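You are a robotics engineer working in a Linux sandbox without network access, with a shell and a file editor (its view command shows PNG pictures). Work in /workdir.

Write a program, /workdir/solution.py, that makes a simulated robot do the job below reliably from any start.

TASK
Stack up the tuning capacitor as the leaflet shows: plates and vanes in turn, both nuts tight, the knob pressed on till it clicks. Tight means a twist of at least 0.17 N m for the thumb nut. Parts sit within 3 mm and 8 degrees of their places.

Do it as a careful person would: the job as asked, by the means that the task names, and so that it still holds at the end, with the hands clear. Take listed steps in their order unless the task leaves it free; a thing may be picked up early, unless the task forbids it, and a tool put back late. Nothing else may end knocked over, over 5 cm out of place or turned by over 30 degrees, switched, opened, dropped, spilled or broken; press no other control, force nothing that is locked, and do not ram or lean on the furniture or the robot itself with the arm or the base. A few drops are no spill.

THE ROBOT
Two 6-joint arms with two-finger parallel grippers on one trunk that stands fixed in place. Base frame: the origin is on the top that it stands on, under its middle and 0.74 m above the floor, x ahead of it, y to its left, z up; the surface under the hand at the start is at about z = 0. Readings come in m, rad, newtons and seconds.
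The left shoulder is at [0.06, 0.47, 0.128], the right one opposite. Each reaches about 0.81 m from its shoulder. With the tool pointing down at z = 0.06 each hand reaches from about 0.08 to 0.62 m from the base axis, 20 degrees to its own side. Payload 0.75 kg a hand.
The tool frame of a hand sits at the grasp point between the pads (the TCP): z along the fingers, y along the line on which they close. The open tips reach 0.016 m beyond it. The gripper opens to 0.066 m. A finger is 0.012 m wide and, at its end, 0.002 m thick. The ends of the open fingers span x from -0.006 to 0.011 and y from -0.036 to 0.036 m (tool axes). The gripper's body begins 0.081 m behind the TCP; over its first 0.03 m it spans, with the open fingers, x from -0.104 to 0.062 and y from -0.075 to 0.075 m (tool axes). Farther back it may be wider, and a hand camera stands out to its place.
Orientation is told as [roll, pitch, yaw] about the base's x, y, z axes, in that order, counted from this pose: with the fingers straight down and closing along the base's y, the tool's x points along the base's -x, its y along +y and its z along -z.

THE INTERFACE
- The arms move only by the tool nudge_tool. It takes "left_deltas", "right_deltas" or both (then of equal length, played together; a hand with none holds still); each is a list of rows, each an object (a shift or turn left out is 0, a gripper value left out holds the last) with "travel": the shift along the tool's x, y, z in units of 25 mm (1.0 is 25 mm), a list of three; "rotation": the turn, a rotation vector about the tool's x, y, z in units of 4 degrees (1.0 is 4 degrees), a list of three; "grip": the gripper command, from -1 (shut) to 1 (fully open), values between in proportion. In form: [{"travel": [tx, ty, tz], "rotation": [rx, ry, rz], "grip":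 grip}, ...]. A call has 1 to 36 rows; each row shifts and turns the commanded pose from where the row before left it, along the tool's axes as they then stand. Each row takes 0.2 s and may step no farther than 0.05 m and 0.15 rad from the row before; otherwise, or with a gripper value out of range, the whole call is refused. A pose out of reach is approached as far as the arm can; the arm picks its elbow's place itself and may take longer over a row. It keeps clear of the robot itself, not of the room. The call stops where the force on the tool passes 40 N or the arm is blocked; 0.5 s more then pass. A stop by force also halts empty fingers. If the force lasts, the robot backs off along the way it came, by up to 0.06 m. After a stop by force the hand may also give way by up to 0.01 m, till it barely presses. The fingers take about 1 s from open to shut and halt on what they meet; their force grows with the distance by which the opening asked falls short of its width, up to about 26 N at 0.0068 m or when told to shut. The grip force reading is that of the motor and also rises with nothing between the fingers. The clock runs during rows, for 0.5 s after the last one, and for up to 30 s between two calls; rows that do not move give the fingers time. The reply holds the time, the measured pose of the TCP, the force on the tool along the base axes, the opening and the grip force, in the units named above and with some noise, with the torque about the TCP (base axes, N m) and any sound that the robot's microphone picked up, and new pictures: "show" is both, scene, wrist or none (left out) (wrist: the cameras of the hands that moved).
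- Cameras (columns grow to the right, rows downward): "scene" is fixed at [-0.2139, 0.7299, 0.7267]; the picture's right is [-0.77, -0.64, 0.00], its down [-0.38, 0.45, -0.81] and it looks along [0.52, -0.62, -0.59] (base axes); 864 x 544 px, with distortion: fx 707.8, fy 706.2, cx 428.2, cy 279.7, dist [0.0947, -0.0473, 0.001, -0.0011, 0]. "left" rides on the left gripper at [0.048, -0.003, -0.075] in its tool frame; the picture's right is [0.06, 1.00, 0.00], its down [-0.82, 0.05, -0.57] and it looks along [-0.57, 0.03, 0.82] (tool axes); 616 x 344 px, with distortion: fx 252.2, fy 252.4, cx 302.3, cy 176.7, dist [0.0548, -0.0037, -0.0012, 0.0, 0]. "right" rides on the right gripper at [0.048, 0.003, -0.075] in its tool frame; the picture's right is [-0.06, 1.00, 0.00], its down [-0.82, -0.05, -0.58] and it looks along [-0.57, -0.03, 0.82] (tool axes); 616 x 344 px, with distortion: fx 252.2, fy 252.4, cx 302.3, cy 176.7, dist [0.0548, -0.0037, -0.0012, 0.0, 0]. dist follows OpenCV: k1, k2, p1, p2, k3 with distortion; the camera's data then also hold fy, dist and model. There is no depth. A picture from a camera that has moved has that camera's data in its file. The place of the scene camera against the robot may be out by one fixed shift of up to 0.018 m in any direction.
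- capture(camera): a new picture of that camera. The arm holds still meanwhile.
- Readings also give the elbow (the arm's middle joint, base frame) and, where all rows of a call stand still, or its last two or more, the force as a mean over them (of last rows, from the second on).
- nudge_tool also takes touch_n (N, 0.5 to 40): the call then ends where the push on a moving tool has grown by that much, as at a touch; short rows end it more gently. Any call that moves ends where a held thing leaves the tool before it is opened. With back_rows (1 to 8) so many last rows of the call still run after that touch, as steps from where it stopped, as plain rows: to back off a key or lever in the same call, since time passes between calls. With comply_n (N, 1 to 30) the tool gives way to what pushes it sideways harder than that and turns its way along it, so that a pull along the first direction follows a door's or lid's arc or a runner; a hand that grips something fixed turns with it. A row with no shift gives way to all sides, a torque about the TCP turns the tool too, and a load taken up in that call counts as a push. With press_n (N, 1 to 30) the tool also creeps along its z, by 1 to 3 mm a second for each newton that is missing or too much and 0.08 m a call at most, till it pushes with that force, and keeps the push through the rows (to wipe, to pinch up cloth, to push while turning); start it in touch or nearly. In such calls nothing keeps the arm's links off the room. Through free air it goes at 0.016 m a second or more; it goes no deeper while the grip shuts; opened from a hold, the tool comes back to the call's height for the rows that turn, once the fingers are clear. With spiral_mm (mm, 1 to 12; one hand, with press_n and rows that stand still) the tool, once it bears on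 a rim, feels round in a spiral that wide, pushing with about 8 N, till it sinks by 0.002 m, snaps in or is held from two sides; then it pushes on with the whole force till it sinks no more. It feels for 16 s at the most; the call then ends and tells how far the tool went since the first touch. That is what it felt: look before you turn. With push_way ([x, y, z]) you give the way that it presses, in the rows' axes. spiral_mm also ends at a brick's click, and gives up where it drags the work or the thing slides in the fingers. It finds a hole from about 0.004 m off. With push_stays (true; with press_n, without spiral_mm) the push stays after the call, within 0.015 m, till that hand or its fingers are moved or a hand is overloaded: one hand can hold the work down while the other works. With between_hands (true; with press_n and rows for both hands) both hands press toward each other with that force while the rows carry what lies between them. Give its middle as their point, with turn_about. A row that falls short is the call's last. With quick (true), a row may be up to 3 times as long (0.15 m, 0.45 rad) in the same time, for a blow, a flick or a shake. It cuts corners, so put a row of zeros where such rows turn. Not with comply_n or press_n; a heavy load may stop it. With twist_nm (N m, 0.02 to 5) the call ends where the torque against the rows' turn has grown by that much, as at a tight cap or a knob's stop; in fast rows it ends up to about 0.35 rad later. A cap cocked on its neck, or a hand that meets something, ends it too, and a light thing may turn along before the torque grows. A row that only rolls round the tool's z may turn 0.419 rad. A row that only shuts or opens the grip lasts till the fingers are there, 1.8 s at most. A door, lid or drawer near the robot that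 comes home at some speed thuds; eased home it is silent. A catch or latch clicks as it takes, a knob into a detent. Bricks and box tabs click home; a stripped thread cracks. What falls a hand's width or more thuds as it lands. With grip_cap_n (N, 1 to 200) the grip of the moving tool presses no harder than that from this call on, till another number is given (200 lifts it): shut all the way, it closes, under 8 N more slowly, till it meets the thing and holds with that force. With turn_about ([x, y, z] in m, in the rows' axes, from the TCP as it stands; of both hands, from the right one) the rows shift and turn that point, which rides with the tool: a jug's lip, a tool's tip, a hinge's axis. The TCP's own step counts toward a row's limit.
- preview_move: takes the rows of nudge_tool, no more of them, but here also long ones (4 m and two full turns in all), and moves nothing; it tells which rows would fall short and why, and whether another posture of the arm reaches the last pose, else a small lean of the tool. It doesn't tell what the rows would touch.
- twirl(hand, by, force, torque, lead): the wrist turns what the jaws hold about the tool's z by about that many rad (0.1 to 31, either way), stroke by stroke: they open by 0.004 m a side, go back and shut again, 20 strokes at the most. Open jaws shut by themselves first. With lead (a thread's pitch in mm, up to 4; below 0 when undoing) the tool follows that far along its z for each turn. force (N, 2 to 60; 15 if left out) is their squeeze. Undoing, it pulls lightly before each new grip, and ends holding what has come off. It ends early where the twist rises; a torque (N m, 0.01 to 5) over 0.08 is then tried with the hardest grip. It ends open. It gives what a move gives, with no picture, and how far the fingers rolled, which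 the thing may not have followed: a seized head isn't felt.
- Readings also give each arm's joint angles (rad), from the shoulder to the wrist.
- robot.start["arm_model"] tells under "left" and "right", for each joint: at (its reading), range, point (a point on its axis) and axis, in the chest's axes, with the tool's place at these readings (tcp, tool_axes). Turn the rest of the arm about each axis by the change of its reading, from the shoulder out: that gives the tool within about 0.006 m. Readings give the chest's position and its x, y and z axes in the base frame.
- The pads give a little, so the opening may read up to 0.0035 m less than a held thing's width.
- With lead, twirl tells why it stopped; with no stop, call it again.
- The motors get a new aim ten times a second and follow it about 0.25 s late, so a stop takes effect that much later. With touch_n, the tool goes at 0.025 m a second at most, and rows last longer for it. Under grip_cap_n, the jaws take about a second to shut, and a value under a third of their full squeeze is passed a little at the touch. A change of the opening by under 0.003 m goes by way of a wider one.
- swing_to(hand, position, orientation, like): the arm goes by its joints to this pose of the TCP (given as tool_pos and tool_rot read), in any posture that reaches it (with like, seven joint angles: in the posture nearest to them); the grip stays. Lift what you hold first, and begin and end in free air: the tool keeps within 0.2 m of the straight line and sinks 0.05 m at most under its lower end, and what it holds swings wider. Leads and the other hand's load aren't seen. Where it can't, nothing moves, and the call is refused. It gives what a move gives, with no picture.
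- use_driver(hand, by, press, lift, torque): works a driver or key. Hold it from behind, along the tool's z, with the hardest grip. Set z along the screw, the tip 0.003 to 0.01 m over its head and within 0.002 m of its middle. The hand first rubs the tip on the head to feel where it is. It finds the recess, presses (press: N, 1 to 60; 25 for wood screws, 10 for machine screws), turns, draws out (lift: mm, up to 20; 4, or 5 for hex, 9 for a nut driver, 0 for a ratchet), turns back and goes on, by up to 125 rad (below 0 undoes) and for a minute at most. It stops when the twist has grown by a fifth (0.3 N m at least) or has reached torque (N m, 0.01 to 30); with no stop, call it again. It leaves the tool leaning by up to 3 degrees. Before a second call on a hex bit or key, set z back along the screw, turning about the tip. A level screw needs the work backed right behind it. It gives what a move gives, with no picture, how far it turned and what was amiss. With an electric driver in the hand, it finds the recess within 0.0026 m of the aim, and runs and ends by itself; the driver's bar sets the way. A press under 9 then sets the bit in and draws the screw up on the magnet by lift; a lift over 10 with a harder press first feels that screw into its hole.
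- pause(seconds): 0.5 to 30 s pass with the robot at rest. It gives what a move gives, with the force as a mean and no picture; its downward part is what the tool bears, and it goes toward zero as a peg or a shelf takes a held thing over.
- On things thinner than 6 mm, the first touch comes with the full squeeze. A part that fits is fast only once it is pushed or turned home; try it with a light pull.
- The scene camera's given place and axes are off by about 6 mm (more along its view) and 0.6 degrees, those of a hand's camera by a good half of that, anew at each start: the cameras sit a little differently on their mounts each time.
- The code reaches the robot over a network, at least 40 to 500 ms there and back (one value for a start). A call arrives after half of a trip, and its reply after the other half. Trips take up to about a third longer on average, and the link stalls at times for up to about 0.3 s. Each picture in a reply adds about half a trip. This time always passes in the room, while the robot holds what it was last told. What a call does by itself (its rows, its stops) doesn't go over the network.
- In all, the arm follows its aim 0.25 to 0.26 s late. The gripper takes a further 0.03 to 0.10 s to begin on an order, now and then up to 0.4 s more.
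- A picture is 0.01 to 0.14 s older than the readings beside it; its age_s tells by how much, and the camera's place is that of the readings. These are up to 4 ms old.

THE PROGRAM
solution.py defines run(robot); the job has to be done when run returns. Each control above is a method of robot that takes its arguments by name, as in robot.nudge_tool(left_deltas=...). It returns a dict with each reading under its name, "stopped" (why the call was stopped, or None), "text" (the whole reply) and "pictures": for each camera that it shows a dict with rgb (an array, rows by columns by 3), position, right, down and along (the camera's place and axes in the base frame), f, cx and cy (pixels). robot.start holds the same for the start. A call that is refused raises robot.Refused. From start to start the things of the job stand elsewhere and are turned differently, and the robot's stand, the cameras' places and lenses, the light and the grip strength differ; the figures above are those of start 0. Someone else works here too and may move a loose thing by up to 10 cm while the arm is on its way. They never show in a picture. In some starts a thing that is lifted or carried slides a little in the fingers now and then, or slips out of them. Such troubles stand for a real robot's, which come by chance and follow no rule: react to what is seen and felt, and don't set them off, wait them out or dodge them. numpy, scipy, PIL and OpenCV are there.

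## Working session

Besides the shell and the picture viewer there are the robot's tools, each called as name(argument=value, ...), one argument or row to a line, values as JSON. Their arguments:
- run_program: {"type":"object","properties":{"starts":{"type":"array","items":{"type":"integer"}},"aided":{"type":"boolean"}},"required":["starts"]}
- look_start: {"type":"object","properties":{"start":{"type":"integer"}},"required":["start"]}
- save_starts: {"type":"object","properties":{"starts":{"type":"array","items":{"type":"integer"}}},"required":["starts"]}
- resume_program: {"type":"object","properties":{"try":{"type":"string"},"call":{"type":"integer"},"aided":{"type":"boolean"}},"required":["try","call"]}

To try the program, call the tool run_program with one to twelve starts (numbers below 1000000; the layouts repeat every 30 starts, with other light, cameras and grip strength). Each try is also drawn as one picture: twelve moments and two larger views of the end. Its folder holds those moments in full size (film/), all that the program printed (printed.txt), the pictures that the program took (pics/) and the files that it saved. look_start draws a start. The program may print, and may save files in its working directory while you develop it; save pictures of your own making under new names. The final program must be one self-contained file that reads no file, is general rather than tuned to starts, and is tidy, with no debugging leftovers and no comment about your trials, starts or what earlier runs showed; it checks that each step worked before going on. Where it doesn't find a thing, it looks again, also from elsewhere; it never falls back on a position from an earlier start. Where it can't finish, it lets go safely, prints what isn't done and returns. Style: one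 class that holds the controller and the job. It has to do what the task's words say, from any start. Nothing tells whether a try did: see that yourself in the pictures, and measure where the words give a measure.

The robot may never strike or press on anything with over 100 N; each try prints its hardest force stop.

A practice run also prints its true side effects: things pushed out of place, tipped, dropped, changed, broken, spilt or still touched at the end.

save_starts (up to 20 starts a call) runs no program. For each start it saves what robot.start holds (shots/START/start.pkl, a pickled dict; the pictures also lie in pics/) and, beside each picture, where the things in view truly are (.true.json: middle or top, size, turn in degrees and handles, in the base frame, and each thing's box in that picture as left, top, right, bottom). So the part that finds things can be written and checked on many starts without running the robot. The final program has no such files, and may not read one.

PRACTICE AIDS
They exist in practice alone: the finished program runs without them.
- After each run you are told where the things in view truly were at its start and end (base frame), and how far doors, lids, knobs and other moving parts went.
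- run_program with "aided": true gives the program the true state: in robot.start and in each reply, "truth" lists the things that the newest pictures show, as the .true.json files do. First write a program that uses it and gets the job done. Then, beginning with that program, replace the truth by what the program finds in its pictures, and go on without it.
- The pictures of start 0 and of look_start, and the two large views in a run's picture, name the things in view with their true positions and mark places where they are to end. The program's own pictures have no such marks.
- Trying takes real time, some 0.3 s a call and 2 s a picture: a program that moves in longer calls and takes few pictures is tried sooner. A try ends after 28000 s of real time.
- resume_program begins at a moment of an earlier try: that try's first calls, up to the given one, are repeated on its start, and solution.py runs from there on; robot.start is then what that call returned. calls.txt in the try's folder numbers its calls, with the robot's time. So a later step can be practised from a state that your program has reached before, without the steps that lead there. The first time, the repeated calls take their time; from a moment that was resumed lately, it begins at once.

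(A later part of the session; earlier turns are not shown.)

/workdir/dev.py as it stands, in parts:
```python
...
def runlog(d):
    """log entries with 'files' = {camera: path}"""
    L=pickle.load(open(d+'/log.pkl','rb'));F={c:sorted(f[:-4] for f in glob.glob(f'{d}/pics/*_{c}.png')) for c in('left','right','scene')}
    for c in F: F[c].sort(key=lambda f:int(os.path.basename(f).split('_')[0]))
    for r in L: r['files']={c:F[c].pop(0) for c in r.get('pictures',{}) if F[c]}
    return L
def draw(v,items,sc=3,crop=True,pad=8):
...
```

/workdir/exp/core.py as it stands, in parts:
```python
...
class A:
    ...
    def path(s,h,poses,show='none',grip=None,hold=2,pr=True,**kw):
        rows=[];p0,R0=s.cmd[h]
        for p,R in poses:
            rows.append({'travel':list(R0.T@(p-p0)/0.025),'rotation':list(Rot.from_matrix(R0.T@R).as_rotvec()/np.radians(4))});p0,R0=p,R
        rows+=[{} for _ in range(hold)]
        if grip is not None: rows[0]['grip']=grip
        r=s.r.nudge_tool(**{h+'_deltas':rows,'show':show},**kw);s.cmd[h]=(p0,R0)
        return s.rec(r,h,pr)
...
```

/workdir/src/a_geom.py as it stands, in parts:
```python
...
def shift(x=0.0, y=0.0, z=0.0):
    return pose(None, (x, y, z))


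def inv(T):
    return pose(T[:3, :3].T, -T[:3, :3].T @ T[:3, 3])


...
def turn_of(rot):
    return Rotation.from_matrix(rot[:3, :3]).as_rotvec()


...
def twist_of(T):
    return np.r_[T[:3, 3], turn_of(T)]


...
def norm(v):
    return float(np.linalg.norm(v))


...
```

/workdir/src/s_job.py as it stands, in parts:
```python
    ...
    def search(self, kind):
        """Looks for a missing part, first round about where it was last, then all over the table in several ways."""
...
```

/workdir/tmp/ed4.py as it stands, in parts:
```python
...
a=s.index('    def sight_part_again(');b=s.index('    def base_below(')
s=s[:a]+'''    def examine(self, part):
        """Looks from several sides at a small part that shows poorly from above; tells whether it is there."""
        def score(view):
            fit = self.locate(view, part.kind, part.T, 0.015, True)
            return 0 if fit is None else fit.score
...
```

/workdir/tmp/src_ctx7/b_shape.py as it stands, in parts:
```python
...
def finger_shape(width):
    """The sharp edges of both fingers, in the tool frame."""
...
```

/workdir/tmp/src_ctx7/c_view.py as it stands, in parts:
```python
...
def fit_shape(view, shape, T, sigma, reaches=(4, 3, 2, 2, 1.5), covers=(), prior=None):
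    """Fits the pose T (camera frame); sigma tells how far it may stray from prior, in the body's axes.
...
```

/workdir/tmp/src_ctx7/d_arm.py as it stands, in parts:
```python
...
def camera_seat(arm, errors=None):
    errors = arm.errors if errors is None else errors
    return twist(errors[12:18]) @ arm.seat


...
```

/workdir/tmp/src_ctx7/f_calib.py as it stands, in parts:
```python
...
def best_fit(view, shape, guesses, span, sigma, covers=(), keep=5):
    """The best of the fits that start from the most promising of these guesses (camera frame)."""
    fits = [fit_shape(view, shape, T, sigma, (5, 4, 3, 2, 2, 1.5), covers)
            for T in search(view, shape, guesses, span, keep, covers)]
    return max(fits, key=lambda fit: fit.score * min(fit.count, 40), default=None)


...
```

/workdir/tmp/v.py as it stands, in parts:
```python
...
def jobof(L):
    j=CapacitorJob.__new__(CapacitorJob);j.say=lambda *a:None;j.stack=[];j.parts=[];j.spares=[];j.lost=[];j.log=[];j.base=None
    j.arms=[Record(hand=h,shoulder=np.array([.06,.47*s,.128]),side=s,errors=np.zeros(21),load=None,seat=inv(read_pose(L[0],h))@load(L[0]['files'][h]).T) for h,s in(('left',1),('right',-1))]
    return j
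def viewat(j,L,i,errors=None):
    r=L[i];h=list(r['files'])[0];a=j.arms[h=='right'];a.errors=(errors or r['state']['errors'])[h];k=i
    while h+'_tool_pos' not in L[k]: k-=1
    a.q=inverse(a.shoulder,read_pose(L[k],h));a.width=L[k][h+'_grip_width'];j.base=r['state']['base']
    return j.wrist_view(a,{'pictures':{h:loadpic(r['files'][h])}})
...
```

View /workdir/tmp/m1.png

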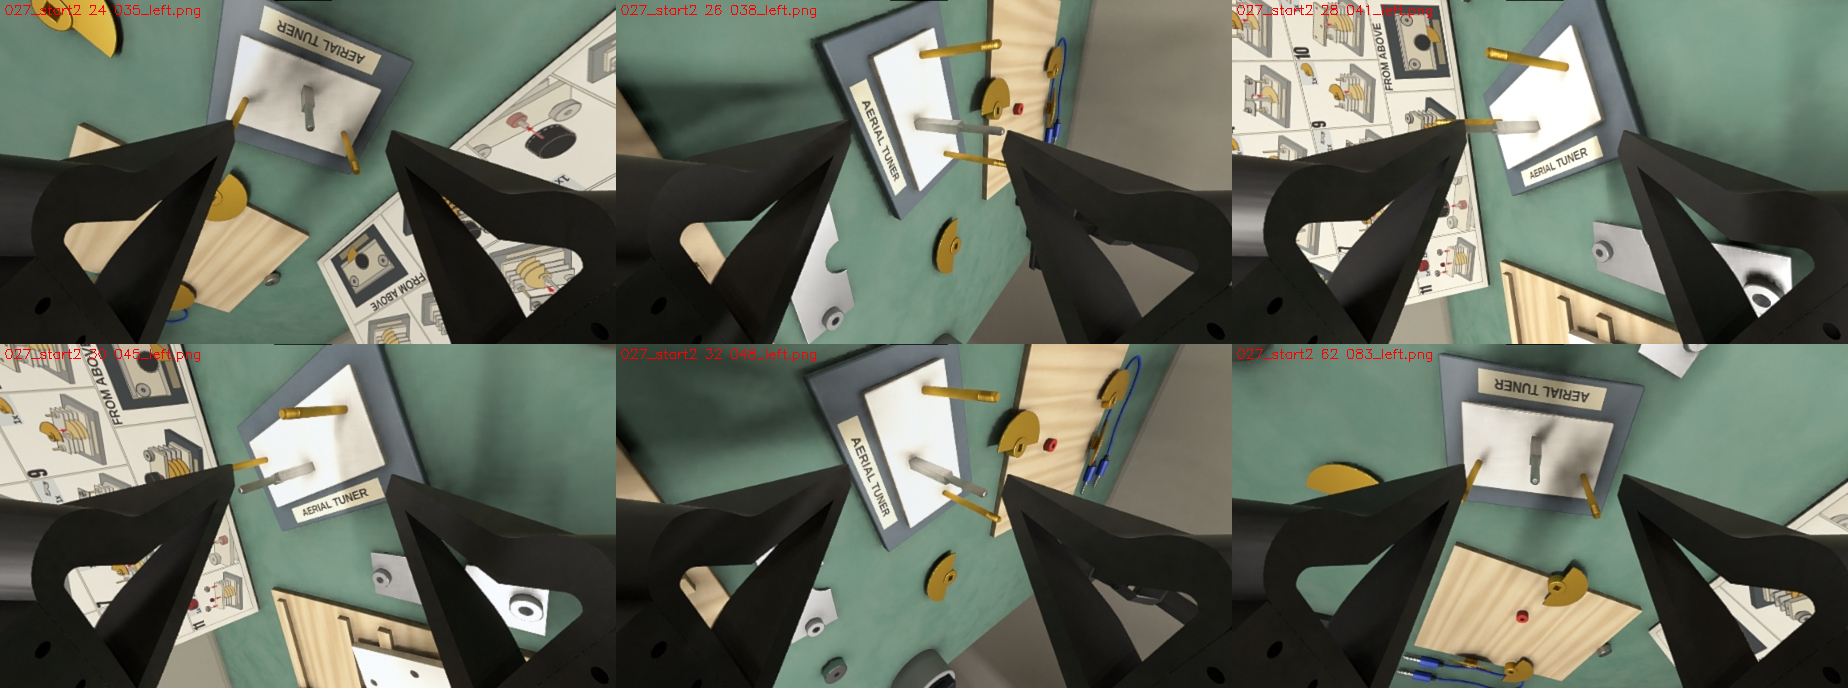

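```bash
cd /workdir; cat src/c_view.py | sed -n 1,153p; grep -n "def finger_shape" -A16 src/*.py; cat src/d_arm.py | sed -n 1,60p
```

```text
# ---------------------------------------------------------------- pictures, and fitting edge models to them

def view_of(picture):
    """A picture with its lens, its camera's pose T, and the mask of what is clear to see."""
    rgb = np.ascontiguousarray(picture['rgb'], np.uint8)
    u, _, vt = np.linalg.svd(np.array([picture['right'], picture['down'], picture['along']], float).T)
    clear = np.zeros(rgb.shape[:2], np.uint8)
    clear[4:-3, 3:-3] = 1
    return Record(rgb=rgb, image=rgb.astype(np.float32), clear=clear, responses=None,
                  f=np.array([picture['f'], picture.get('fy', picture['f'])], float),
                  c=np.array([picture['cx'], picture['cy']], float),
                  k=np.array(picture.get('dist', np.zeros(5)), float), T=pose(u @ vt, picture['position']))


def project(view, points):
    """Pixels of points that are given in the camera's frame."""
    z = np.maximum(points[..., 2], 1e-3)
    x, y = points[..., 0] / z, points[..., 1] / z
    r = np.minimum(x * x + y * y, 2.5)
    k1, k2, p1, p2, k3 = view.k
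    g = 1 + r * (k1 + r * (k2 + r * k3))
    return np.stack([x * g + 2 * p1 * x * y + p2 * (r + 2 * x * x),
                     y * g + p1 * (r + 2 * y * y) + 2 * p2 * x * y], -1) * view.f + view.c


def ray(view, pixel):
    lens = np.array([[view.f[0], 0, view.c[0]], [0, view.f[1], view.c[1]], [0, 0, 1]])
    return np.r_[cv2.undistortPoints(np.array(pixel, float).reshape(1, 1, 2), lens, view.k).ravel(), 1]


def shows(view, pixels):
    h, w = view.clear.shape
    p = np.clip(np.rint(pixels), 0, (w - 1, h - 1)).astype(int)
    return view.clear[p[..., 1], p[..., 0]] > 0


def contrast(difference):
    """Size of a colour difference, with hue counting for more than brightness."""
    grey = (difference[..., 0] + difference[..., 1] + difference[..., 2]) / 3
    hue = sum((difference[..., i] - grey) ** 2 for i in range(3))
    return np.sqrt(grey ** 2 + 2 * hue)


def seen_edges(view, shape, T, covers=()):
    """The edge points of shape at T (camera frame) that nothing hides, with their pixels and normals."""
    points, tangents, seen = outline(shape, inv(T)[:3, 3])
    placed = apply(T, points)
    for other, where in covers:
        back = inv(where)
        seen &= ~hides(other, apply(back, placed), back[:3, 3], 0.6)
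    pixels, tangents = project(view, placed), tangents @ T[:3, :3].T
    end_on = np.abs((tangents * placed).sum(1)) > 0.95 * np.linalg.norm(placed, axis=1)
    seen &= shows(view, pixels) & (placed[:, 2] > 0.02) & ~end_on
    along = project(view, placed + tangents * 1e-4) - pixels
    along /= np.linalg.norm(along, axis=1)[:, None] + 1e-9
    return points[seen], pixels[seen], np.c_[along[seen, 1], -along[seen, 0]]


def find_edges(view, pixels, normals, reach, spread):
    """Distance along each normal to the likeliest edge, and that edge's contrast (0: none)."""
    s = np.arange(-reach - 1, reach + 1.01, 0.5)
    middle = pixels[:, None] + normals[:, None] * s[None, :, None]
    profiles = []
    for side in (-1, 0, 1):
        grid = (middle + side * (normals[:, ::-1] * (1, -1))[:, None]).astype(np.float32)
        profiles.append(cv2.remap(view.image, grid[..., 0], grid[..., 1], cv2.INTER_CUBIC,
                                  borderMode=cv2.BORDER_REPLICATE))
    mean = sum(profiles) / 3
    across = contrast(mean[:, 2:] - mean[:, :-2])
    sideways = contrast(profiles[2] - profiles[0])[:, 2:-2] / 2
    a, b, c = across[:, :-2], across[:, 1:-1], across[:, 2:]
    s = s[2:-2]
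    merit = ((b >= a) & (b > c) & (b > 3) & (sideways < 0.6 * b)) * np.sqrt(b) * np.exp(-0.5 * (s / spread) ** 2)
    i = merit.argmax(1)
    k = np.arange(len(pixels))
    a, b, c = a[k, i], b[k, i], c[k, i]
    offset = s[i] + np.clip(0.25 * (a - c) / np.minimum(a - 2 * b + c, -1e-6), -0.3, 0.3)
    return offset, b * (merit[k, i] > 0)


NUDGES = np.array([twist(d) for d in np.eye(6) * 1e-5])


def fit_shape(view, shape, T, sigma, reaches=(4, 3, 2, 2, 1.5), covers=(), prior=None):
    """Fits the pose T (camera frame); sigma tells how far it may stray from prior, in the body's axes.

    Gives the pose, the share of its edges that were found, their number, and what they tell of the pose.
    For a round body all directions count alike, so that one straight edge does not pass for it.
    """
    prior = T if prior is None else prior
    stiffness = np.diag(1 / np.asarray(sigma, float) ** 2)
    information = np.zeros((6, 6))
    for reach in reaches:
        points, pixels, normals = seen_edges(view, shape, T, covers)
        if len(points) < 8:
            break
        offset, strength = find_edges(view, pixels, normals, np.ceil(reach), 0.6 * reach)
        steps = project(view, np.array([apply(T @ nudge, points) for nudge in NUDGES]))
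        J = ((steps - pixels) * normals).sum(2).T / 1e-5
        stray = twist_of(inv(prior) @ T)
        x = np.zeros(6)
        for scale in (0.6 * reach, 0.35 * reach, 0.25 * reach):
            w = np.minimum(strength / 15, 1) / (1 + ((offset - J @ x) / scale) ** 2) ** 2 / (0.4 + scale) ** 2
            information = J.T @ (w[:, None] * J)
            x = np.linalg.solve(information + stiffness, J.T @ (w * offset) - stiffness @ stray)
        T = T @ twist(x)
    points, pixels, normals = seen_edges(view, shape, T, covers)
    if len(points) < 8:
        return Record(T=T, score=0.0, count=0, information=np.zeros((6, 6)))
    offset, strength = find_edges(view, pixels, normals, 2, 1)
    alike = (np.abs(normals @ normals.T) > 0.92).sum(1) if shape.round else np.ones(len(points))
    score = np.average(np.minimum(strength / 8, 1) * np.exp(-0.5 * (offset / 0.7) ** 2), weights=1 / np.maximum(alike, 4))
    return Record(T=T, score=float(score), count=len(points), information=information)


def edge_responses(view):
    """For eight directions: how well each pixel lies on an edge with that normal."""
    if view.responses is None:
        smooth = cv2.GaussianBlur(view.image, (0, 0), 0.8)
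        gx, gy = (cv2.Sobel(smooth, cv2.CV_32F, *d, scale=1 / 8) for d in ((1, 0), (0, 1)))
        strengths = [contrast(gx * np.float32(np.cos(a)) + gy * np.float32(np.sin(a)))
                     for a in np.arange(8) * np.pi / 8]
        peak = np.max(strengths, 0)
        crest = peak / (cv2.dilate(peak, np.ones((3, 3))) + 1e-3)
        weight = peak ** 2 / (peak ** 2 + 25) * crest ** 2
        maps = [cv2.GaussianBlur(weight * (s / (peak + 1e-3)) ** 8, (0, 0), 1.2) for s in strengths]
        maps = np.array([np.minimum(2 * m, 1) for m in maps])
        view.responses = np.where(view.clear > 0, maps - 0.5 * maps.mean(0), 0.15).astype(np.float32)
    return view.responses


def search(view, shape, guesses, span, keep=4, covers=()):
    """Slides each guessed pose up to span pixels over the picture; gives the best ones, moved there."""
    span = int(np.ceil(span))
    padded = np.pad(edge_responses(view), ((0, 0), (span, span), (span, span)), constant_values=0.15)
    windows = np.lib.stride_tricks.sliding_window_view(padded, (2 * span + 1, 2 * span + 1), (1, 2))
    found = []
    for T in guesses:
        points, pixels, normals = seen_edges(view, shape, T, covers)
        if len(points) < 12:
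            continue
        thin = slice(None, None, 1 + len(points) // 200)
        p = np.rint(pixels[thin]).astype(int)
        bins = np.rint(np.arctan2(normals[thin, 1], normals[thin, 0]) / np.pi * 8).astype(int) % 8
        scores = windows[bins, p[:, 1], p[:, 0]].mean(0)
        row, column = np.unravel_index(scores.argmax(), scores.shape)
        middle = apply(T, points).mean(0)
        moved = ray(view, project(view, middle) + (column - span, row - span))
        found.append((scores[row, column], pose(align(unit(middle), unit(moved))) @ T))
    found.sort(key=lambda item: -item[0])
    return [T for _, T in found[:keep]]
src/b_shape.py:169:def finger_shape(width):
src/b_shape.py-170-    """The sharp edges of both fingers, in the tool frame."""
src/b_shape.py-171-    shape = new_shape()
src/b_shape.py-172-    outer, inner = (7.95, 0.08, 17.5), (-2.24, -0.09, 17.05)
src/b_shape.py-173-    for side in (-1, 1):
src/b_shape.py-174-        for a, b, n in ((outer, inner, 10), (inner, (-21.26, 5.22, -35), 30), (outer, (16.09, 20.02, -25), 30)):
src/b_shape.py-175-            add_line(shape, *((x, side * (y + width / 2 / MM), z) for x, y, z in (a, b)), n)
src/b_shape.py-176-    return shape


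# ---------------------------------------------------------------- kinematics

UPPER_ARM, FOREARM, HAND = np.array([0.05955, 0.0, 0.3]), 0.3, 0.19975
LOWEST = np.array([-2.9, -0.75, 0.5, -2.0, 0.3, -2.93])
HIGHEST = np.array([2.9, 1.2, 2.95, 2.0, 2.15, 2.93])
DROOP = np.array([13.3, 2.7, 2.6, 16.0, 12.0, 0.0]) * 1e-3
LAG = np.array([4.7, 10.5, 7.5, 1.6, 2.2, 6.7]) * 1e-3


def forward(shoulder, q):
    upper = rot_z(q[0]) @ rot_y(q[1])
    fore = upper @ rot_y(q[2])
    tool = fore @ rot_z(q[3]) @ rot_y(q[4]) @ rot_z(q[5])
    return pose(tool, shoulder + upper @ UPPER_ARM + fore[:, 2] * FOREARM + tool[:, 2] * HAND)


def inverse(shoulder, T):
    """The joint angles, elbow up, that put the tool at T; None if it is out of reach."""
    wrist = T[:3, 3] - HAND * T[:3, 2] - shoulder
    length, bend = norm(UPPER_ARM), np.arctan2(UPPER_ARM[0], UPPER_ARM[2])
    cosine = (wrist @ wrist - length ** 2 - FOREARM ** 2) / (2 * length * FOREARM)
    if abs(cosine) > 1:
        return None
    elbow = np.arccos(cosine)
    waist = np.arctan2(wrist[1], wrist[0])
    lift = (np.arctan2(np.hypot(wrist[0], wrist[1]), wrist[2])
            - np.arctan2(FOREARM * np.sin(elbow), length + FOREARM * cosine) - bend)
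    w = (rot_z(waist) @ rot_y(lift + elbow + bend)).T @ T[:3, :3]
    return np.array([waist, lift, elbow + bend, np.arctan2(w[1, 2], w[0, 2]),
                     np.arccos(np.clip(w[2, 2], -1, 1)), np.arctan2(w[2, 1], -w[2, 0])])


def weight_torques(q):
    """What the arm's own weight loads each joint with, roughly, in N m."""
    upper = rot_y(q[1])
    fore = upper @ rot_y(q[2])
    hand = fore @ rot_z(q[3]) @ rot_y(q[4])
    elbow, tip = upper @ UPPER_ARM, 0.08 * hand[:, 2]
    beyond = 0.5 * 0.15 * fore[0, 2] + 0.3 * fore[0, 2] + tip[0]
    lever = np.array([-tip[1], tip[0], 0])
    return 9.81 * np.array([0, 1.98 * elbow[0] + beyond, beyond, lever @ fore[:, 2], lever @ hand[:, 1], 0])


def force_torques(q, force):
    """What each joint has to exert for the tool to push with this force."""
    here = forward(np.zeros(3), q)[:3, 3]
    return np.array([forward(np.zeros(3), q + step)[:3, 3] - here for step in np.eye(6) * 1e-4]) @ force / 1e-4


def stand(errors):
    return pose(turn((errors[18], errors[19], 0)), (0, 0, errors[20]))


def true_tool(arm, q, errors=None):
    """Where the tool truly is at the readings q; errors: joint offsets, sag, the camera's seat, the trunk's stand."""
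    errors = arm.errors if errors is None else errors
    return stand(errors) @ forward(arm.shoulder, q + errors[:6] + errors[6:12] * weight_torques(q))
```

```bash
cd /workdir; cat > tmp/t23.py <<'E'
exec(open('tmp/v.py').read())
import sys
run=sys.argv[1];calls=list(map(int,sys.argv[2:]))
L=runlog('runs/'+run);j=jobof(L);ims=[]
for i in calls:
    v=viewat(j,L,i,errors={'left':np.zeros(21),'right':np.zeros(21)});a=v.arm
    bare = Record(**{**vars(v), 'clear': np.pad(np.ones_like(v.clear)[4:-4, 4:-4], 4), 'responses': None})
    out=[]
    for z in (-.012,-.008,-.004,0,.004,.008,.012):
        fit=best_fit(bare,finger_shape(v.width),[inv(camera_seat(a))@shift(z=z)],20,[.004]*3+[.005]*3)
        out.append((z,fit))
        print(i,a.hand,z,round(fit.score,2),((inv(fit.T)[:3,3]-a.seat[:3,3])*1e3).round(1),(turn_of(inv(fit.T)[:3,:3].T@a.seat[:3,:3])*1e3).round(1),v.width)
    f=max(out,key=lambda o:o[1].score)[1]
    ims.append(draw(bare,[(finger_shape(v.width),f.T)],2,False)[160:600])
cv2.imwrite('tmp/m1.png',np.vstack(ims))
print(L[68]['state']['errors'])
E
python3 tmp/t23.py 027_start2 24 28 32
```

```text
24 left -0.012 0.32 [ 0.4 -1.4 10.4] [ 55.3 -39.6   1.1] 0.0659
24 left -0.008 0.51 [1.3 1.6 3.7] [ 8.4 38.   0.9] 0.0659
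24 left -0.004 0.8 [ 2.2  2.  -1.2] [-1.6 27.8 -8. ] 0.0659
24 left 0 0.45 [ 0.5  0.4 -3. ] [-29.3  11.4  -2.9] 0.0659
24 left 0.004 0.48 [ 0.3  0.4 -3.9] [-34.   10.6  -3.7] 0.0659
24 left 0.008 0.49 [  1.5  -0.8 -13.3] [-53.8  24.2   2.6] 0.0659
24 left 0.012 0.43 [  0.4   0.7 -14. ] [-69.7  36.3   3.6] 0.0659
28 left -0.012 0.39 [ 0.8 -0.1  9.8] [30.6 36.1  3.8] 0.0659
28 left -0.008 0.47 [-0.7  0.5  7.7] [ 8.8 41.8 -4.8] 0.0659
28 left -0.004 0.4 [-0.1 -0.4  3.8] [  8.2 -14.3   1.9] 0.0659
28 left 0 0.37 [ 0.9  0.7 -1.3] [-40.1  75.3   3.3] 0.0659
28 left 0.004 0.43 [ 0.3  0.4 -4.4] [-34.2  11.4  -2. ] 0.0659
28 left 0.008 0.49 [  1.4  -0.8 -13.1] [-54.3  23.6   3.4] 0.0659
28 left 0.012 0.41 [  0.6   0.3 -15. ] [-73.6  35.8   3. ] 0.0659
32 left -0.012 0.33 [ 0.3 -1.1 10.9] [ 56.  -39.    0.7] 0.0659
32 left -0.008 0.39 [-0.3  0.4  8.8] [11.4 39.   9.5] 0.0659
32 left -0.004 0.42 [ 1.  -0.8  1.5] [  7.9 -11.4  -0.5] 0.0659
32 left 0 0.51 [ 1.8 -0.6 -2.1] [-11.    0.8  -9.5] 0.0659
32 left 0.004 0.36 [ 0.   0.6 -3.6] [-35.1  11.6  -2.3] 0.0659
32 left 0.008 0.47 [  1.6  -0.8 -13.1] [-53.5  24.3   3.6] 0.0659
32 left 0.012 0.39 [  0.3   0.6 -13.9] [-73.8  35.8   4.1] 0.0659
{'left': array([-0.0073,  0.0022, -0.0078,  0.0279, -0.0023,  0.0145, -0.    , -0.0002,  0.0007,  0.0251, -0.0077,  0.    ,  0.0025, -0.0006, -0.0018,  0.0147,  0.0038,  0.0185,  0.0092, -0.0042,  0.0076]), 'right': array([-0.0035,  0.0261, -0.0112, -0.0224,  0.0001,  0.0684, -0.    , -0.0006,  0.0014,  0.0052, -0.003 ,  0.    , -0.0026, -0.0011,  0.0049,  0.0051, -0.0076, -0.0017,  0.0092, -0.0042,  0.0076])}
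```

View /workdir/tmp/m1.png

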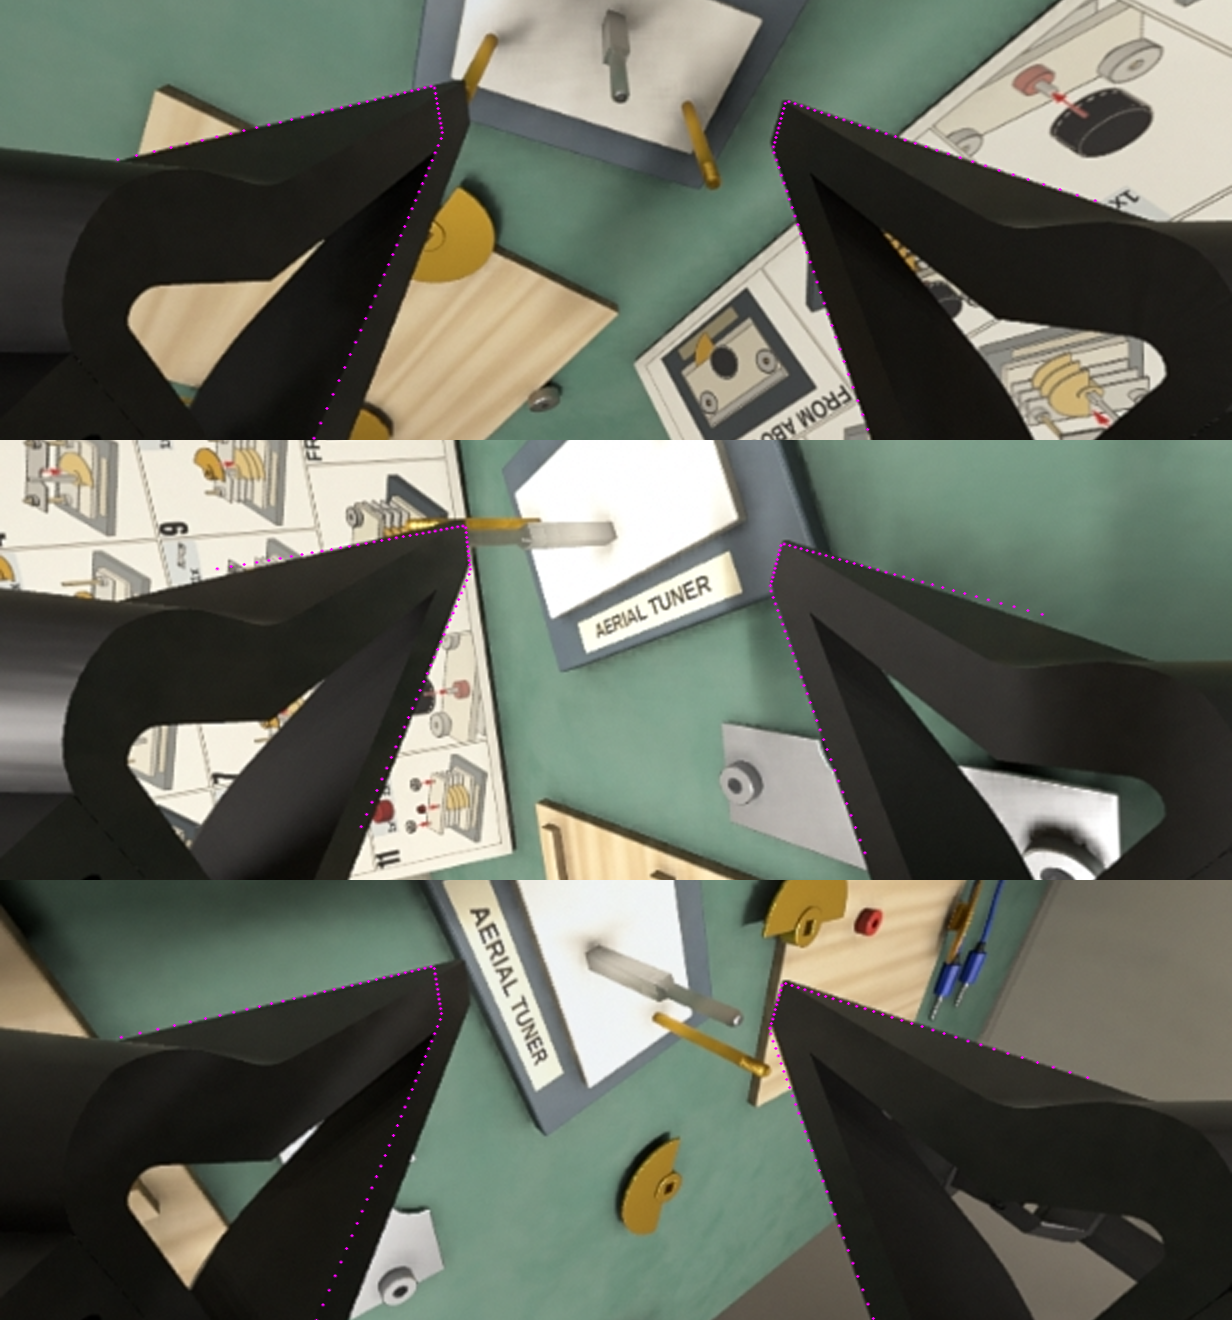

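```bash
cd /workdir; cat > tmp/t23.py <<'E'
exec(open('tmp/v.py').read())
import sys,re
ims=[]
for run in sys.argv[1:]:
  if not os.path.exists('runs/'+run+'/log.pkl'): continue
  L=runlog('runs/'+run);j=jobof(L)
  old=[l.split() for l in open('runs/'+run+'/trace.txt') if ' fingers ' in l][:6]
  line=run
  for o in old:
    i=int(o[0])
    v=viewat(j,L,i,errors={'left':np.zeros(21),'right':np.zeros(21)});a=v.arm
    bare = Record(**{**vars(v), 'clear': np.pad(np.ones_like(v.clear)[4:-4, 4:-4], 4), 'responses': None})
    t0=time.time()
    shape,given=finger_shape(v.width),inv(a.seat)
    guesses=[shift(x,y,z)@given for x in (-.005,0,.005) for y in (-.005,0,.005) for z in np.arange(-8,9)*.0025]
    fits=[fit_shape(bare,shape,T,[.01]*3+[.005]*3,(5,4,3,2,2,1.5),prior=given) for T in search(bare,shape,guesses,9,6)]
    fit=max(fits,key=lambda f:f.score)
    d=twist_of(given@inv(fit.T))*1e3
    line+=f' |{a.hand[0]} {o[-1]}>{fit.score:.2f} {d[0]:.1f} {d[1]:.1f} {d[2]:.1f} r{norm(d[3:]):.0f}'
    if len(sys.argv)==2 and a.hand=='left': ims.append(draw(bare,[(shape,fit.T)],2,False)[160:600])
  print(line,round(time.time()-t0,2))
if ims: cv2.imwrite('tmp/m1.png',np.vstack(ims))
E
python3 tmp/t23.py 027_start2; python3 tmp/t23.py $(ls runs | grep -E '^02[567]_')
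```

```text
Traceback (most recent call last):
  File "/workdir/tmp/t23.py", line 14, in <module>
    shape,given=finger_shape(v.width),inv(a.seat)
                ~~~~~~~~~~~~^^^^^^^^^
  File "/workdir/src/b_shape.py", line 175, in finger_shape
    add_line(shape, *((x, side * (y + width / 2 / MM), z) for x, y, z in (a, b)), n)
    ~~~~~~~~^^^^^^^^^^^^^^^^^^^^^^^^^^^^^^^^^^^^^^^^^^^^^^^^^^^^^^^^^^^^^^^^^^^^^^^^
  File "/workdir/src/b_shape.py", line 37, in add_line
    shape.edges = np.vstack([shape.edges, np.hstack([*line(a, b, n), np.zeros((n, 4))])])
                                                      ~~~~^^^^^^^^^
TypeError: 'str' object is not callable
Traceback (most recent call last):
  File "/workdir/tmp/t23.py", line 14, in <module>
    shape,given=finger_shape(v.width),inv(a.seat)
                ~~~~~~~~~~~~^^^^^^^^^
  File "/workdir/src/b_shape.py", line 175, in finger_shape
    add_line(shape, *((x, side * (y + width / 2 / MM), z) for x, y, z in (a, b)), n)
    ~~~~~~~~^^^^^^^^^^^^^^^^^^^^^^^^^^^^^^^^^^^^^^^^^^^^^^^^^^^^^^^^^^^^^^^^^^^^^^^^
  File "/workdir/src/b_shape.py", line 37, in add_line
    shape.edges = np.vstack([shape.edges, np.hstack([*line(a, b, n), np.zeros((n, 4))])])
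                                                      ~~~~^^^^^^^^^
TypeError: 'str' object is not callable
```

```bash
cd /workdir; sed -i 's/line=run/txt=run/; s/line+=/txt+=/; s/print(line,/print(txt,/' tmp/t23.py; python3 tmp/t23.py 027_start2; python3 tmp/t23.py $(ls runs | grep -E '^02[567]_')
```

```text
027_start2 |r 0.94>0.96 -0.6 -1.3 5.6 r9 |r 0.88>0.87 -0.6 -1.3 5.6 r9 |r 0.93>0.93 -0.6 -1.3 5.5 r9 |l 0.80>0.96 -3.5 1.5 -11.9 r7 |l 0.69>0.89 -3.4 1.6 -11.9 r7 |l 0.70>0.93 -3.5 1.6 -11.9 r7 0.28
025_start11 |r 0.96>0.97 -0.3 0.5 2.0 r4 |r 0.91>0.91 -0.4 0.6 2.0 r4 |r 0.94>0.94 -0.4 0.5 2.0 r5 |l 0.94>0.93 -0.6 -0.6 -0.0 r2 |l 0.89>0.89 -0.5 -0.5 -0.1 r3 |l 0.94>0.94 -0.5 -0.6 -0.1 r2 0.22
025_start15 |r 0.75>0.96 -3.1 -2.1 0.7 r7 |r 0.94>0.94 -3.2 -2.1 0.7 r8 |r 0.95>0.95 -3.0 -2.2 0.8 r7 |l 0.56>0.90 3.3 2.4 0.7 r7 |l 0.90>0.90 3.4 2.5 0.6 r6 |l 0.93>0.92 3.4 2.5 0.6 r6 0.36
025_start18 |r 0.73>0.87 2.4 -3.9 5.7 r9 |r 0.89>0.89 2.3 -3.9 5.8 r8 |r 0.79>0.77 2.1 -3.9 5.6 r8 |l 0.85>0.93 -0.7 -1.2 4.4 r2 |l 0.91>0.91 -0.6 -1.2 4.4 r2 |l 0.92>0.92 -0.7 -1.2 4.4 r2 0.31
025_start19 |r 0.62>0.98 1.1 -3.8 -1.7 r5 |r 0.90>0.91 1.0 -3.7 -1.8 r5 |r 0.98>0.98 1.1 -3.8 -1.7 r5 |l 0.70>0.95 -2.4 -2.7 1.4 r5 |l 0.89>0.90 -2.1 -2.8 1.5 r4 |l 0.95>0.94 -2.3 -2.8 1.5 r4 0.27
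025_start22 |r 0.93>0.94 0.4 1.1 -2.9 r5 |r 0.84>0.83 0.2 1.1 -3.0 r3 |r 0.91>0.91 0.2 1.1 -2.9 r4 |l 0.94>0.96 -0.0 -1.3 -2.2 r4 |l 0.86>0.86 0.0 -1.3 -2.3 r4 |l 0.86>0.85 0.1 -1.3 -2.3 r3 0.26
025_start28 |r 0.31>0.93 -3.3 -0.5 15.5 r7 |r 0.36>0.94 -3.3 -0.5 15.5 r8 |r 0.22>0.94 -3.4 -0.4 15.4 r7 |r 0.91>0.93 -3.3 -0.5 15.4 r8 |l 0.93>0.96 -0.9 0.8 -0.1 r8 |l 0.91>0.90 -0.8 0.8 -0.2 r7 0.2
025_start3 |r 0.52>0.94 -3.5 -2.1 -5.8 r3 |r 0.49>0.91 -3.6 -2.1 -5.8 r3 |r 0.97>0.97 -3.4 -2.1 -5.8 r4 |r 0.87>0.87 -3.6 -2.1 -5.9 r2 |l 0.66>0.97 -3.4 -1.0 2.0 r9 |l 0.83>0.83 -3.3 -1.0 2.0 r9 0.21
025_start7 |r 0.94>0.97 -1.5 -0.1 -0.9 r5 |r 0.93>0.93 -1.6 -0.1 -0.9 r5 |r 0.97>0.96 -1.5 -0.1 -0.9 r5 |l 0.92>0.94 2.3 1.1 -0.8 r8 |l 0.96>0.95 2.3 1.1 -0.8 r8 |l 0.94>0.93 2.3 1.1 -0.8 r8 0.27
026_start11 |r 0.97>0.99 -0.3 0.5 2.0 r4 |r 0.91>0.91 -0.4 0.6 2.0 r4 |r 0.92>0.92 -0.4 0.5 2.0 r5 |l 0.94>0.94 -0.6 -0.6 -0.0 r2 |l 0.90>0.90 -0.5 -0.6 -0.1 r3 |l 0.94>0.94 -0.5 -0.5 -0.2 r2 0.34
026_start14 |r 0.65>0.96 -4.1 2.4 -1.4 r6 |r 0.94>0.94 -4.3 2.5 -1.4 r4 |r 0.93>0.92 -4.2 2.5 -1.4 r5 |l 0.55>0.92 -0.6 -0.8 6.2 r7 |l 0.44>0.91 -0.5 -0.8 6.2 r7 |l 0.56>0.91 -0.5 -0.7 6.1 r7 0.34
026_start18 |r 0.72>0.86 2.4 -3.9 5.7 r9 |r 0.89>0.89 2.3 -3.9 5.8 r9 |r 0.82>0.80 2.1 -3.9 5.5 r8 |l 0.84>0.91 -0.7 -1.2 4.4 r2 |l 0.90>0.90 -0.6 -1.2 4.4 r1 |l 0.93>0.93 -0.7 -1.2 4.4 r2 0.28
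026_start20 |r 0.69>0.92 2.5 -0.1 -0.1 r6 |r 0.86>0.86 2.3 0.0 -0.3 r6 |r 0.89>0.88 2.3 0.1 -0.3 r6 |l 0.78>0.95 -1.5 -2.6 -2.7 r8 |l 0.94>0.93 -1.5 -2.6 -2.7 r8 |l 0.96>0.94 -1.5 -2.5 -2.7 r8 0.34
026_start23 |r 0.91>0.89 1.3 -1.3 -1.5 r8 |r 0.83>0.83 1.0 -1.2 -1.7 r6 |r 0.90>0.90 1.1 -1.2 -1.5 r7 |l 0.91>0.88 -0.5 -3.1 3.8 r7 |l 0.93>0.91 -0.5 -3.0 3.7 r8 |l 0.93>0.90 -0.6 -3.0 3.7 r8 0.34
026_start24 |r 0.63>0.91 2.5 -1.2 -2.4 r9 |r 0.66>0.83 2.7 -1.1 -2.5 r10 |r 0.88>0.87 2.5 -1.1 -2.6 r9 |l 0.58>0.94 -3.6 1.8 1.2 r6 |l 0.90>0.91 -3.5 1.8 1.2 r5 |l 0.90>0.90 -3.4 1.9 1.2 r5 0.26
026_start28 |r 0.27>0.92 -3.3 -0.5 15.5 r7 |r 0.31>0.94 -3.4 -0.5 15.5 r8 |r 0.26>0.96 -3.4 -0.5 15.4 r7 |r 0.89>0.91 -3.3 -0.5 15.5 r8 |l 0.95>0.98 -0.9 0.8 -0.1 r8 |l 0.94>0.94 -0.8 0.8 -0.2 r7 0.27
026_start9 |r 0.95>0.98 -1.2 -3.0 8.7 r4 |r 0.93>0.94 -1.3 -3.0 8.7 r5 |r 0.85>0.85 -1.2 -3.0 8.7 r4 |l 0.71>0.97 0.2 0.2 6.1 r6 |l 0.95>0.95 0.2 0.3 6.1 r5 |l 0.94>0.94 0.2 0.2 6.1 r6 0.22
027_start1 |r 0.71>0.95 2.6 -0.6 2.8 r7 |r 0.80>0.80 2.5 -0.5 2.8 r6 |r 0.91>0.90 2.5 -0.5 2.7 r6 |l 0.67>0.95 -0.2 -4.8 3.7 r7 |l 0.94>0.94 -0.2 -4.7 3.6 r7 |l 0.90>0.90 -0.1 -4.7 3.7 r6 0.23
027_start10 |r 0.70>0.95 1.6 -1.1 5.1 r8 |r 0.90>0.91 1.5 -1.0 5.1 r8 |r 0.92>0.91 1.5 -1.0 5.1 r8 |l 0.90>0.94 -1.3 -1.5 2.1 r6 |l 0.91>0.92 -1.2 -1.5 2.1 r6 |l 0.98>0.97 -1.3 -1.5 2.1 r6 0.34
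027_start2 |r 0.94>0.96 -0.6 -1.3 5.6 r9 |r 0.88>0.87 -0.6 -1.3 5.6 r9 |r 0.93>0.93 -0.6 -1.3 5.5 r9 |l 0.80>0.96 -3.5 1.5 -11.9 r7 |l 0.69>0.89 -3.4 1.6 -11.9 r7 |l 0.70>0.93 -3.5 1.6 -11.9 r7 0.35
027_start20 |r 0.69>0.92 2.5 -0.0 -0.1 r6 |r 0.84>0.84 2.3 0.0 -0.3 r6 |r 0.87>0.87 2.3 0.1 -0.3 r6 |l 0.79>0.96 -1.5 -2.6 -2.7 r8 |l 0.95>0.95 -1.5 -2.6 -2.7 r8 |l 0.97>0.97 -1.5 -2.5 -2.7 r8 0.28
027_start4 |r 0.58>0.96 2.4 4.1 0.4 r6 |r 0.90>0.90 2.3 4.1 0.3 r6 |r 0.97>0.96 2.4 4.2 0.4 r6 |l 0.75>0.95 1.0 1.4 1.3 r5 |l 0.90>0.91 1.0 1.6 1.1 r5 |l 0.93>0.93 1.1 1.5 1.1 r5 0.25
027_start5 |r 0.82>0.91 1.6 -0.1 -0.2 r5 |r 0.93>0.93 1.4 -0.1 -0.1 r6 |r 0.95>0.95 1.5 -0.1 -0.1 r5 |l 0.60>0.92 4.2 1.0 1.5 r3 |l 0.93>0.93 4.3 1.1 1.5 r3 |l 0.94>0.94 4.3 1.0 1.5 r3 0.33
027_start6 |r 0.77>0.96 -2.2 0.0 1.5 r4 |r 0.96>0.96 -2.3 -0.0 1.5 r4 |r 0.94>0.94 -2.3 0.0 1.5 r4 |l 0.87>0.97 0.8 0.7 -4.6 r2 |l 0.94>0.94 0.9 0.7 -4.6 r2 |l 0.96>0.97 0.9 0.8 -4.7 r2 0.34
027_start8 |r 0.87>0.88 0.7 -2.7 1.7 r5 |r 0.96>0.96 0.6 -2.7 1.7 r6 |r 0.91>0.90 0.6 -2.6 1.7 r6 |l 0.77>0.96 1.8 -1.5 -0.4 r3 |l 0.92>0.92 1.9 -1.5 -0.4 r2 |l 0.93>0.93 1.9 -1.4 -0.5 r3 0.31
```

```bash
cd /workdir; sed -n 60,92p src/d_arm.py; cat src/s_job.py src/r_parts.py
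```

```text
def camera_seat(arm, errors=None):
    errors = arm.errors if errors is None else errors
    return twist(errors[12:18]) @ arm.seat


def readings_for(arm, T):
    """The joint readings at which the tool truly is at T; None if it cannot get there."""
    true = inverse(arm.shoulder, inv(stand(arm.errors)) @ T)
    if true is None:
        return None
    q = true - arm.errors[:6]
    q = q - arm.errors[6:12] * weight_torques(q)
    return q if np.all(q > LOWEST) and np.all(q < HIGHEST) else None


def read_pose(reply, hand):
    return pose(Rotation.from_euler('xyz', reply[hand + '_tool_rot']).as_matrix() @ DOWN, reply[hand + '_tool_pos'])


def rows_between(poses):
    """The rows of nudge_tool that lead through these poses."""
    steps = [twist_of(inv(a) @ b) for a, b in zip(poses, poses[1:])]
    return [{'travel': (step[:3] / 0.025).tolist(), 'rotation': (step[3:] / (4 * DEG)).tolist()} for step in steps]


def joint_steps(shoulder, a, b, stride, sweep):
    """Joint angles evenly spaced from a to b, so that the tool steps at most stride (m) and sweep (rad)."""
    probes = [forward(shoulder, q) for q in np.linspace(a, b, 9)]
    steps = np.array([twist_of(inv(one) @ other) for one, other in zip(probes, probes[1:])])
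    need = 8 * max(np.linalg.norm(steps[:, :3], axis=1).max() / stride, np.linalg.norm(steps[:, 3:], axis=1).max() / sweep)
    return list(np.linspace(a, b, int(np.ceil(need + 1e-9)) + 1)[1:])

    # ------------------------------------------------------------ the job

    def get_bearings(self):
        """Finds the base, learns from it how both arms truly stand, and then finds the loose parts."""
        for turned in (0.0, 0.4, -0.4):
            self.robot.tag = 'survey'  #dbg
            views = self.survey(turned)
            self.robot.tag = 'calib'  #dbg
            self.map_table(views)
            if self.find_base(views) and all(self.calibrate(arm, 4, 0.025) for arm in self.arms[::-1]):
                self.map_table(views)
                self.find_parts(views, 0.5)
                self.clear_map()
                self.robot.tag = 'shift'  #dbg
                return
        raise Unfinished('the base was not found')

    def find_base_again(self):
        """Measures the base anew: near where it should be, or else wherever it turns up on the table."""
        self.mark_base(self.base)
        arms = sorted(self.arms, key=lambda arm: norm(true_tool(arm, arm.q)[:3, 3] - self.base[:3, 3]))
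        for turned in (None, 0.0, 0.4, -0.4):
            if (turned is None or self.find_base(self.survey(turned))) and all(self.calibrate(arm, 2, 0.02) for arm in arms):
                self.base_fresh = True
                return
        raise Unfinished('the base was lost from sight')

    def search(self, kind):
        """Looks for a missing part, first round about where it was last, then all over the table in several ways."""
        missing = self.missing(kind)
        last = [apply(part.T, kind.middle) * (1, 1, 0) for part in self.lost if part.kind is kind][-1:]
        rounds = [(least, functools.partial(self.look_around, place, distance, 3))
                  for place in last for least, distance in ((0.6, 0.3), (0.55, 0.18))]
        rounds += [(least, functools.partial(self.survey, turned, height)) for least, turned, height in SEARCHES]
        for least, pictures in rounds:
            self.find_parts(pictures(), least)
            if self.missing(kind) < missing:
                return True
        return False

    def choose(self, step):
        """The loose part that is handiest for a step."""
        def cost(part):
            plan = self.plan_grasp(part, step)
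            return (20 if plan is None else plan.total) + 2 * part.failures - part.score

        if not any(part.kind is step.kind for part in self.parts):
            spare = max((part for part in self.spares if part.kind is step.kind), key=lambda part: part.score, default=None)
            if spare is not None and spare.score > 0.45:
                self.spares = [part for part in self.spares if part is not spare]
                self.parts.append(spare)
            elif not self.search(step.kind):
                raise Unfinished(f'no {step.kind.name} was found')
        parts = [part for part in self.parts if part.kind is step.kind]
        return parts[0] if len(parts) == 1 else min(parts, key=cost)

    def finish(self, arm, step, held, tight):
        """Sees to it that a part that was let go on its pins is home; tells whether it is, or None if it is not on them."""
        for attempt in range(4):
            seen = self.check_seat(arm, step)
            if seen is None and not self.base_fresh:
                self.find_base_again()
                seen = self.check_seat(arm, step)
            if seen is None:
                return None
            if seen.home and (tight or step.kind is not NUT) and (self.clicked() or step.kind is not KNOB):
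                return True
            if attempt == 3:
                break
            if step.kind is KNOB:
                self.press_knob(arm, step)
            elif step.kind is NUT:
                tight = self.retighten(arm, step, np.clip(seen.T[2, 3] / MM - 2, 0, 5.6))
            else:
                with contextlib.suppress(Dropped):
                    self.reseat(arm, step, held, seen)
        return False

    def put_on(self, step):
        """Fetches a part and puts it in its place; tells whether it is home there."""
        for attempt in range(20):
            if len(self.stack) <= 6 and norm(self.base[:3, 3] - self.base_placed) > 0.02:
                self.bring_base_in_reach()
            self.say('=====', len(self.stack), step.kind.name, attempt)  #dbg
            arm, held, tight = None, None, False
            try:
                arm = self.pick(self.choose(step), step)
                held = arm and arm.load
                seat = arm and self.thread(arm, step)
                if seat is None:
                    continue
                if step.kind is NUT:
                    tight = self.tighten(arm, step, seat)
                else:
                    self.lower(arm, step, seat)
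                    self.release(arm)
            except Dropped:
                if arm is None or norm(self.lost[-1].T[:2, 3] - self.base[:2, 3]) > 0.1:
                    continue
            home = self.finish(arm, step, held, tight)
            if home is None:
                self.lose(new_part(step.kind, shift(*self.base[:2, 3])))
                if self.search(step.kind):
                    continue
                home = self.finish(arm, step, held, tight)
            if home is None:
                break
            return home
        raise Unfinished(f'the {step.kind.name} could not be put on')

    def let_go(self):
        """Sets down what the hands still hold, and takes them clear."""
        for arm in self.arms:
            try:
                if arm.load is not None:
                    self.rise(arm, SHAFT_TOP + 0.028)
                    self.put_down(arm)
            except Exception:
                arm.load = None
            self.set_grip(arm, min(OPEN, arm.width + 0.012))
            self.rise(arm, SHAFT_TOP + 0.028)
            self.park(arm)

    def run(self):
        steps, faults = assembly_steps(), []
        try:
            self.get_bearings()
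            self.bring_base_in_reach()
            for step in steps:
                self.robot.tag = f'step{len(self.stack)}'  #dbg
                if not self.put_on(step):
                    faults.append(f'the {step.kind.name} (part {len(self.stack) + 1}) is on, but not surely home')
                self.stack.append(step)
                self.base_fresh = False
                self.stack_truth()  #dbg
        except Exception as trouble:
            import traceback; self.say(traceback.format_exc())  #dbg
            faults.append(f'{trouble}; still to go on: ' + ', '.join(step.kind.name for step in steps[len(self.stack):]))
        self.let_go()
        print('Not done: ' + '; '.join(faults) if faults else 'The capacitor is stacked, both nuts are tight and the knob has clicked.')

    # ------------------------------------------------------------ finding the loose parts

    def unclaimed(self, above):
        """The cells of a view from above in which neither the capacitor nor a known part shows."""
        bodies = [apply(part.T, part.kind.points) for part in self.parts]
        bodies += [apply(self.base, BASE.points[BASE.points[:, 2] < 0.03])]
        bodies += [apply(self.base @ step.seat, step.kind.points) for step in self.stack]
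        taken = cv2.dilate(np.max([silhouette(above.view, body) for body in bodies], 0), np.ones((4, 4)))
        return shows(Record(clear=1 - taken), project(above.view, apply(inv(above.view.T), above.grid)))

    def missing(self, kind):
        """How many parts of a kind are still wanted, and neither known to lie somewhere nor in a hand."""
        wanted = sum(step.kind is kind for step in assembly_steps()[len(self.stack):])
        return wanted - sum(thing is not None and thing.kind is kind for thing in self.parts + [arm.load for arm in self.arms])

    def find_parts(self, views, least):
        """Searches these views for the parts that are missing, the big kinds first; runners-up are kept as spares."""
        aboves = [above for above in map(from_above, views) if above is not None]
        tables = [self.open_table(above) for above in aboves]
        for kind in (END_PLATE, PLATE, VANE, KNOB, NUT, COLLAR):
            missing, known, places, found = self.missing(kind), len(self.spares), [], []
            for above, table in zip(aboves, tables) if missing > 0 else ():
                above.allowed = table & self.unclaimed(above)
                places += likely_places(above, kind, 4)
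            for place in sorted(places, key=lambda place: -place.merit)[:12 + 6 * missing]:
                if sum(part.score > 0.8 for part in found) >= missing:
                    break
                if not any(overlap(part, new_part(kind, place.T)) for part in found if part.score > 0.7 or kind.round):
                    found.append(self.spot(place, kind, aboves))
            for part in found:
                part.score -= 0.08 * sum(other.kind is kind and overlap(part, other) for other in self.lost)
            for part in sorted(found, key=lambda part: -part.score):
                if part.score > least - 0.05 and not any(overlap(part, other) for other in self.parts + self.spares[known:]):
                    (self.parts if part.score > least and self.missing(kind) > 0 else self.spares).append(part)
            self.log += found  #dbg
            self.say('found', kind.name, len(places), [(round(p.score, 2), apply(p.T, kind.middle)) for p in self.parts if p.kind is kind])  #dbg

    def spot(self, place, kind, aboves):
        """The part at a likely place, scored by shape and colour; a small one is judged in several views."""
        def judged(view, T):
            fit = self.locate(view, kind, T, 0.01, True)
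            if fit is None or abs(apply(fit.T, kind.middle)[2] - 0.012) > 0.035:
                return new_part(kind, T, 0.3)
            return new_part(kind, fit.T, fit.score + colour_merit(view, kind, fit.T))

        turns = [np.eye(4)] + [turned_about(np.eye(4), kind.middle, rot_z(np.pi))] * (len(kind.holes) > 1)
        part = max((judged(place.view, place.T @ about) for about in turns), key=lambda part: part.score)
        if kind.round and part.score > 0.4:
            middle = apply(place.T, kind.middle)
            others = [above.view for above in aboves if above.view is not place.view and open_at(above, middle, kind.radius)]
            others = [judged(view, place.T) for view in sorted(others, key=lambda view: norm(view.T[:3, 3] - middle))[:2]]
            score = (sum(other.score for other in (part, *others)) + 0.2) / (1.3 + len(others))
            part = max((part, *others), key=lambda part: part.score)
            part.score = score
        return part
```

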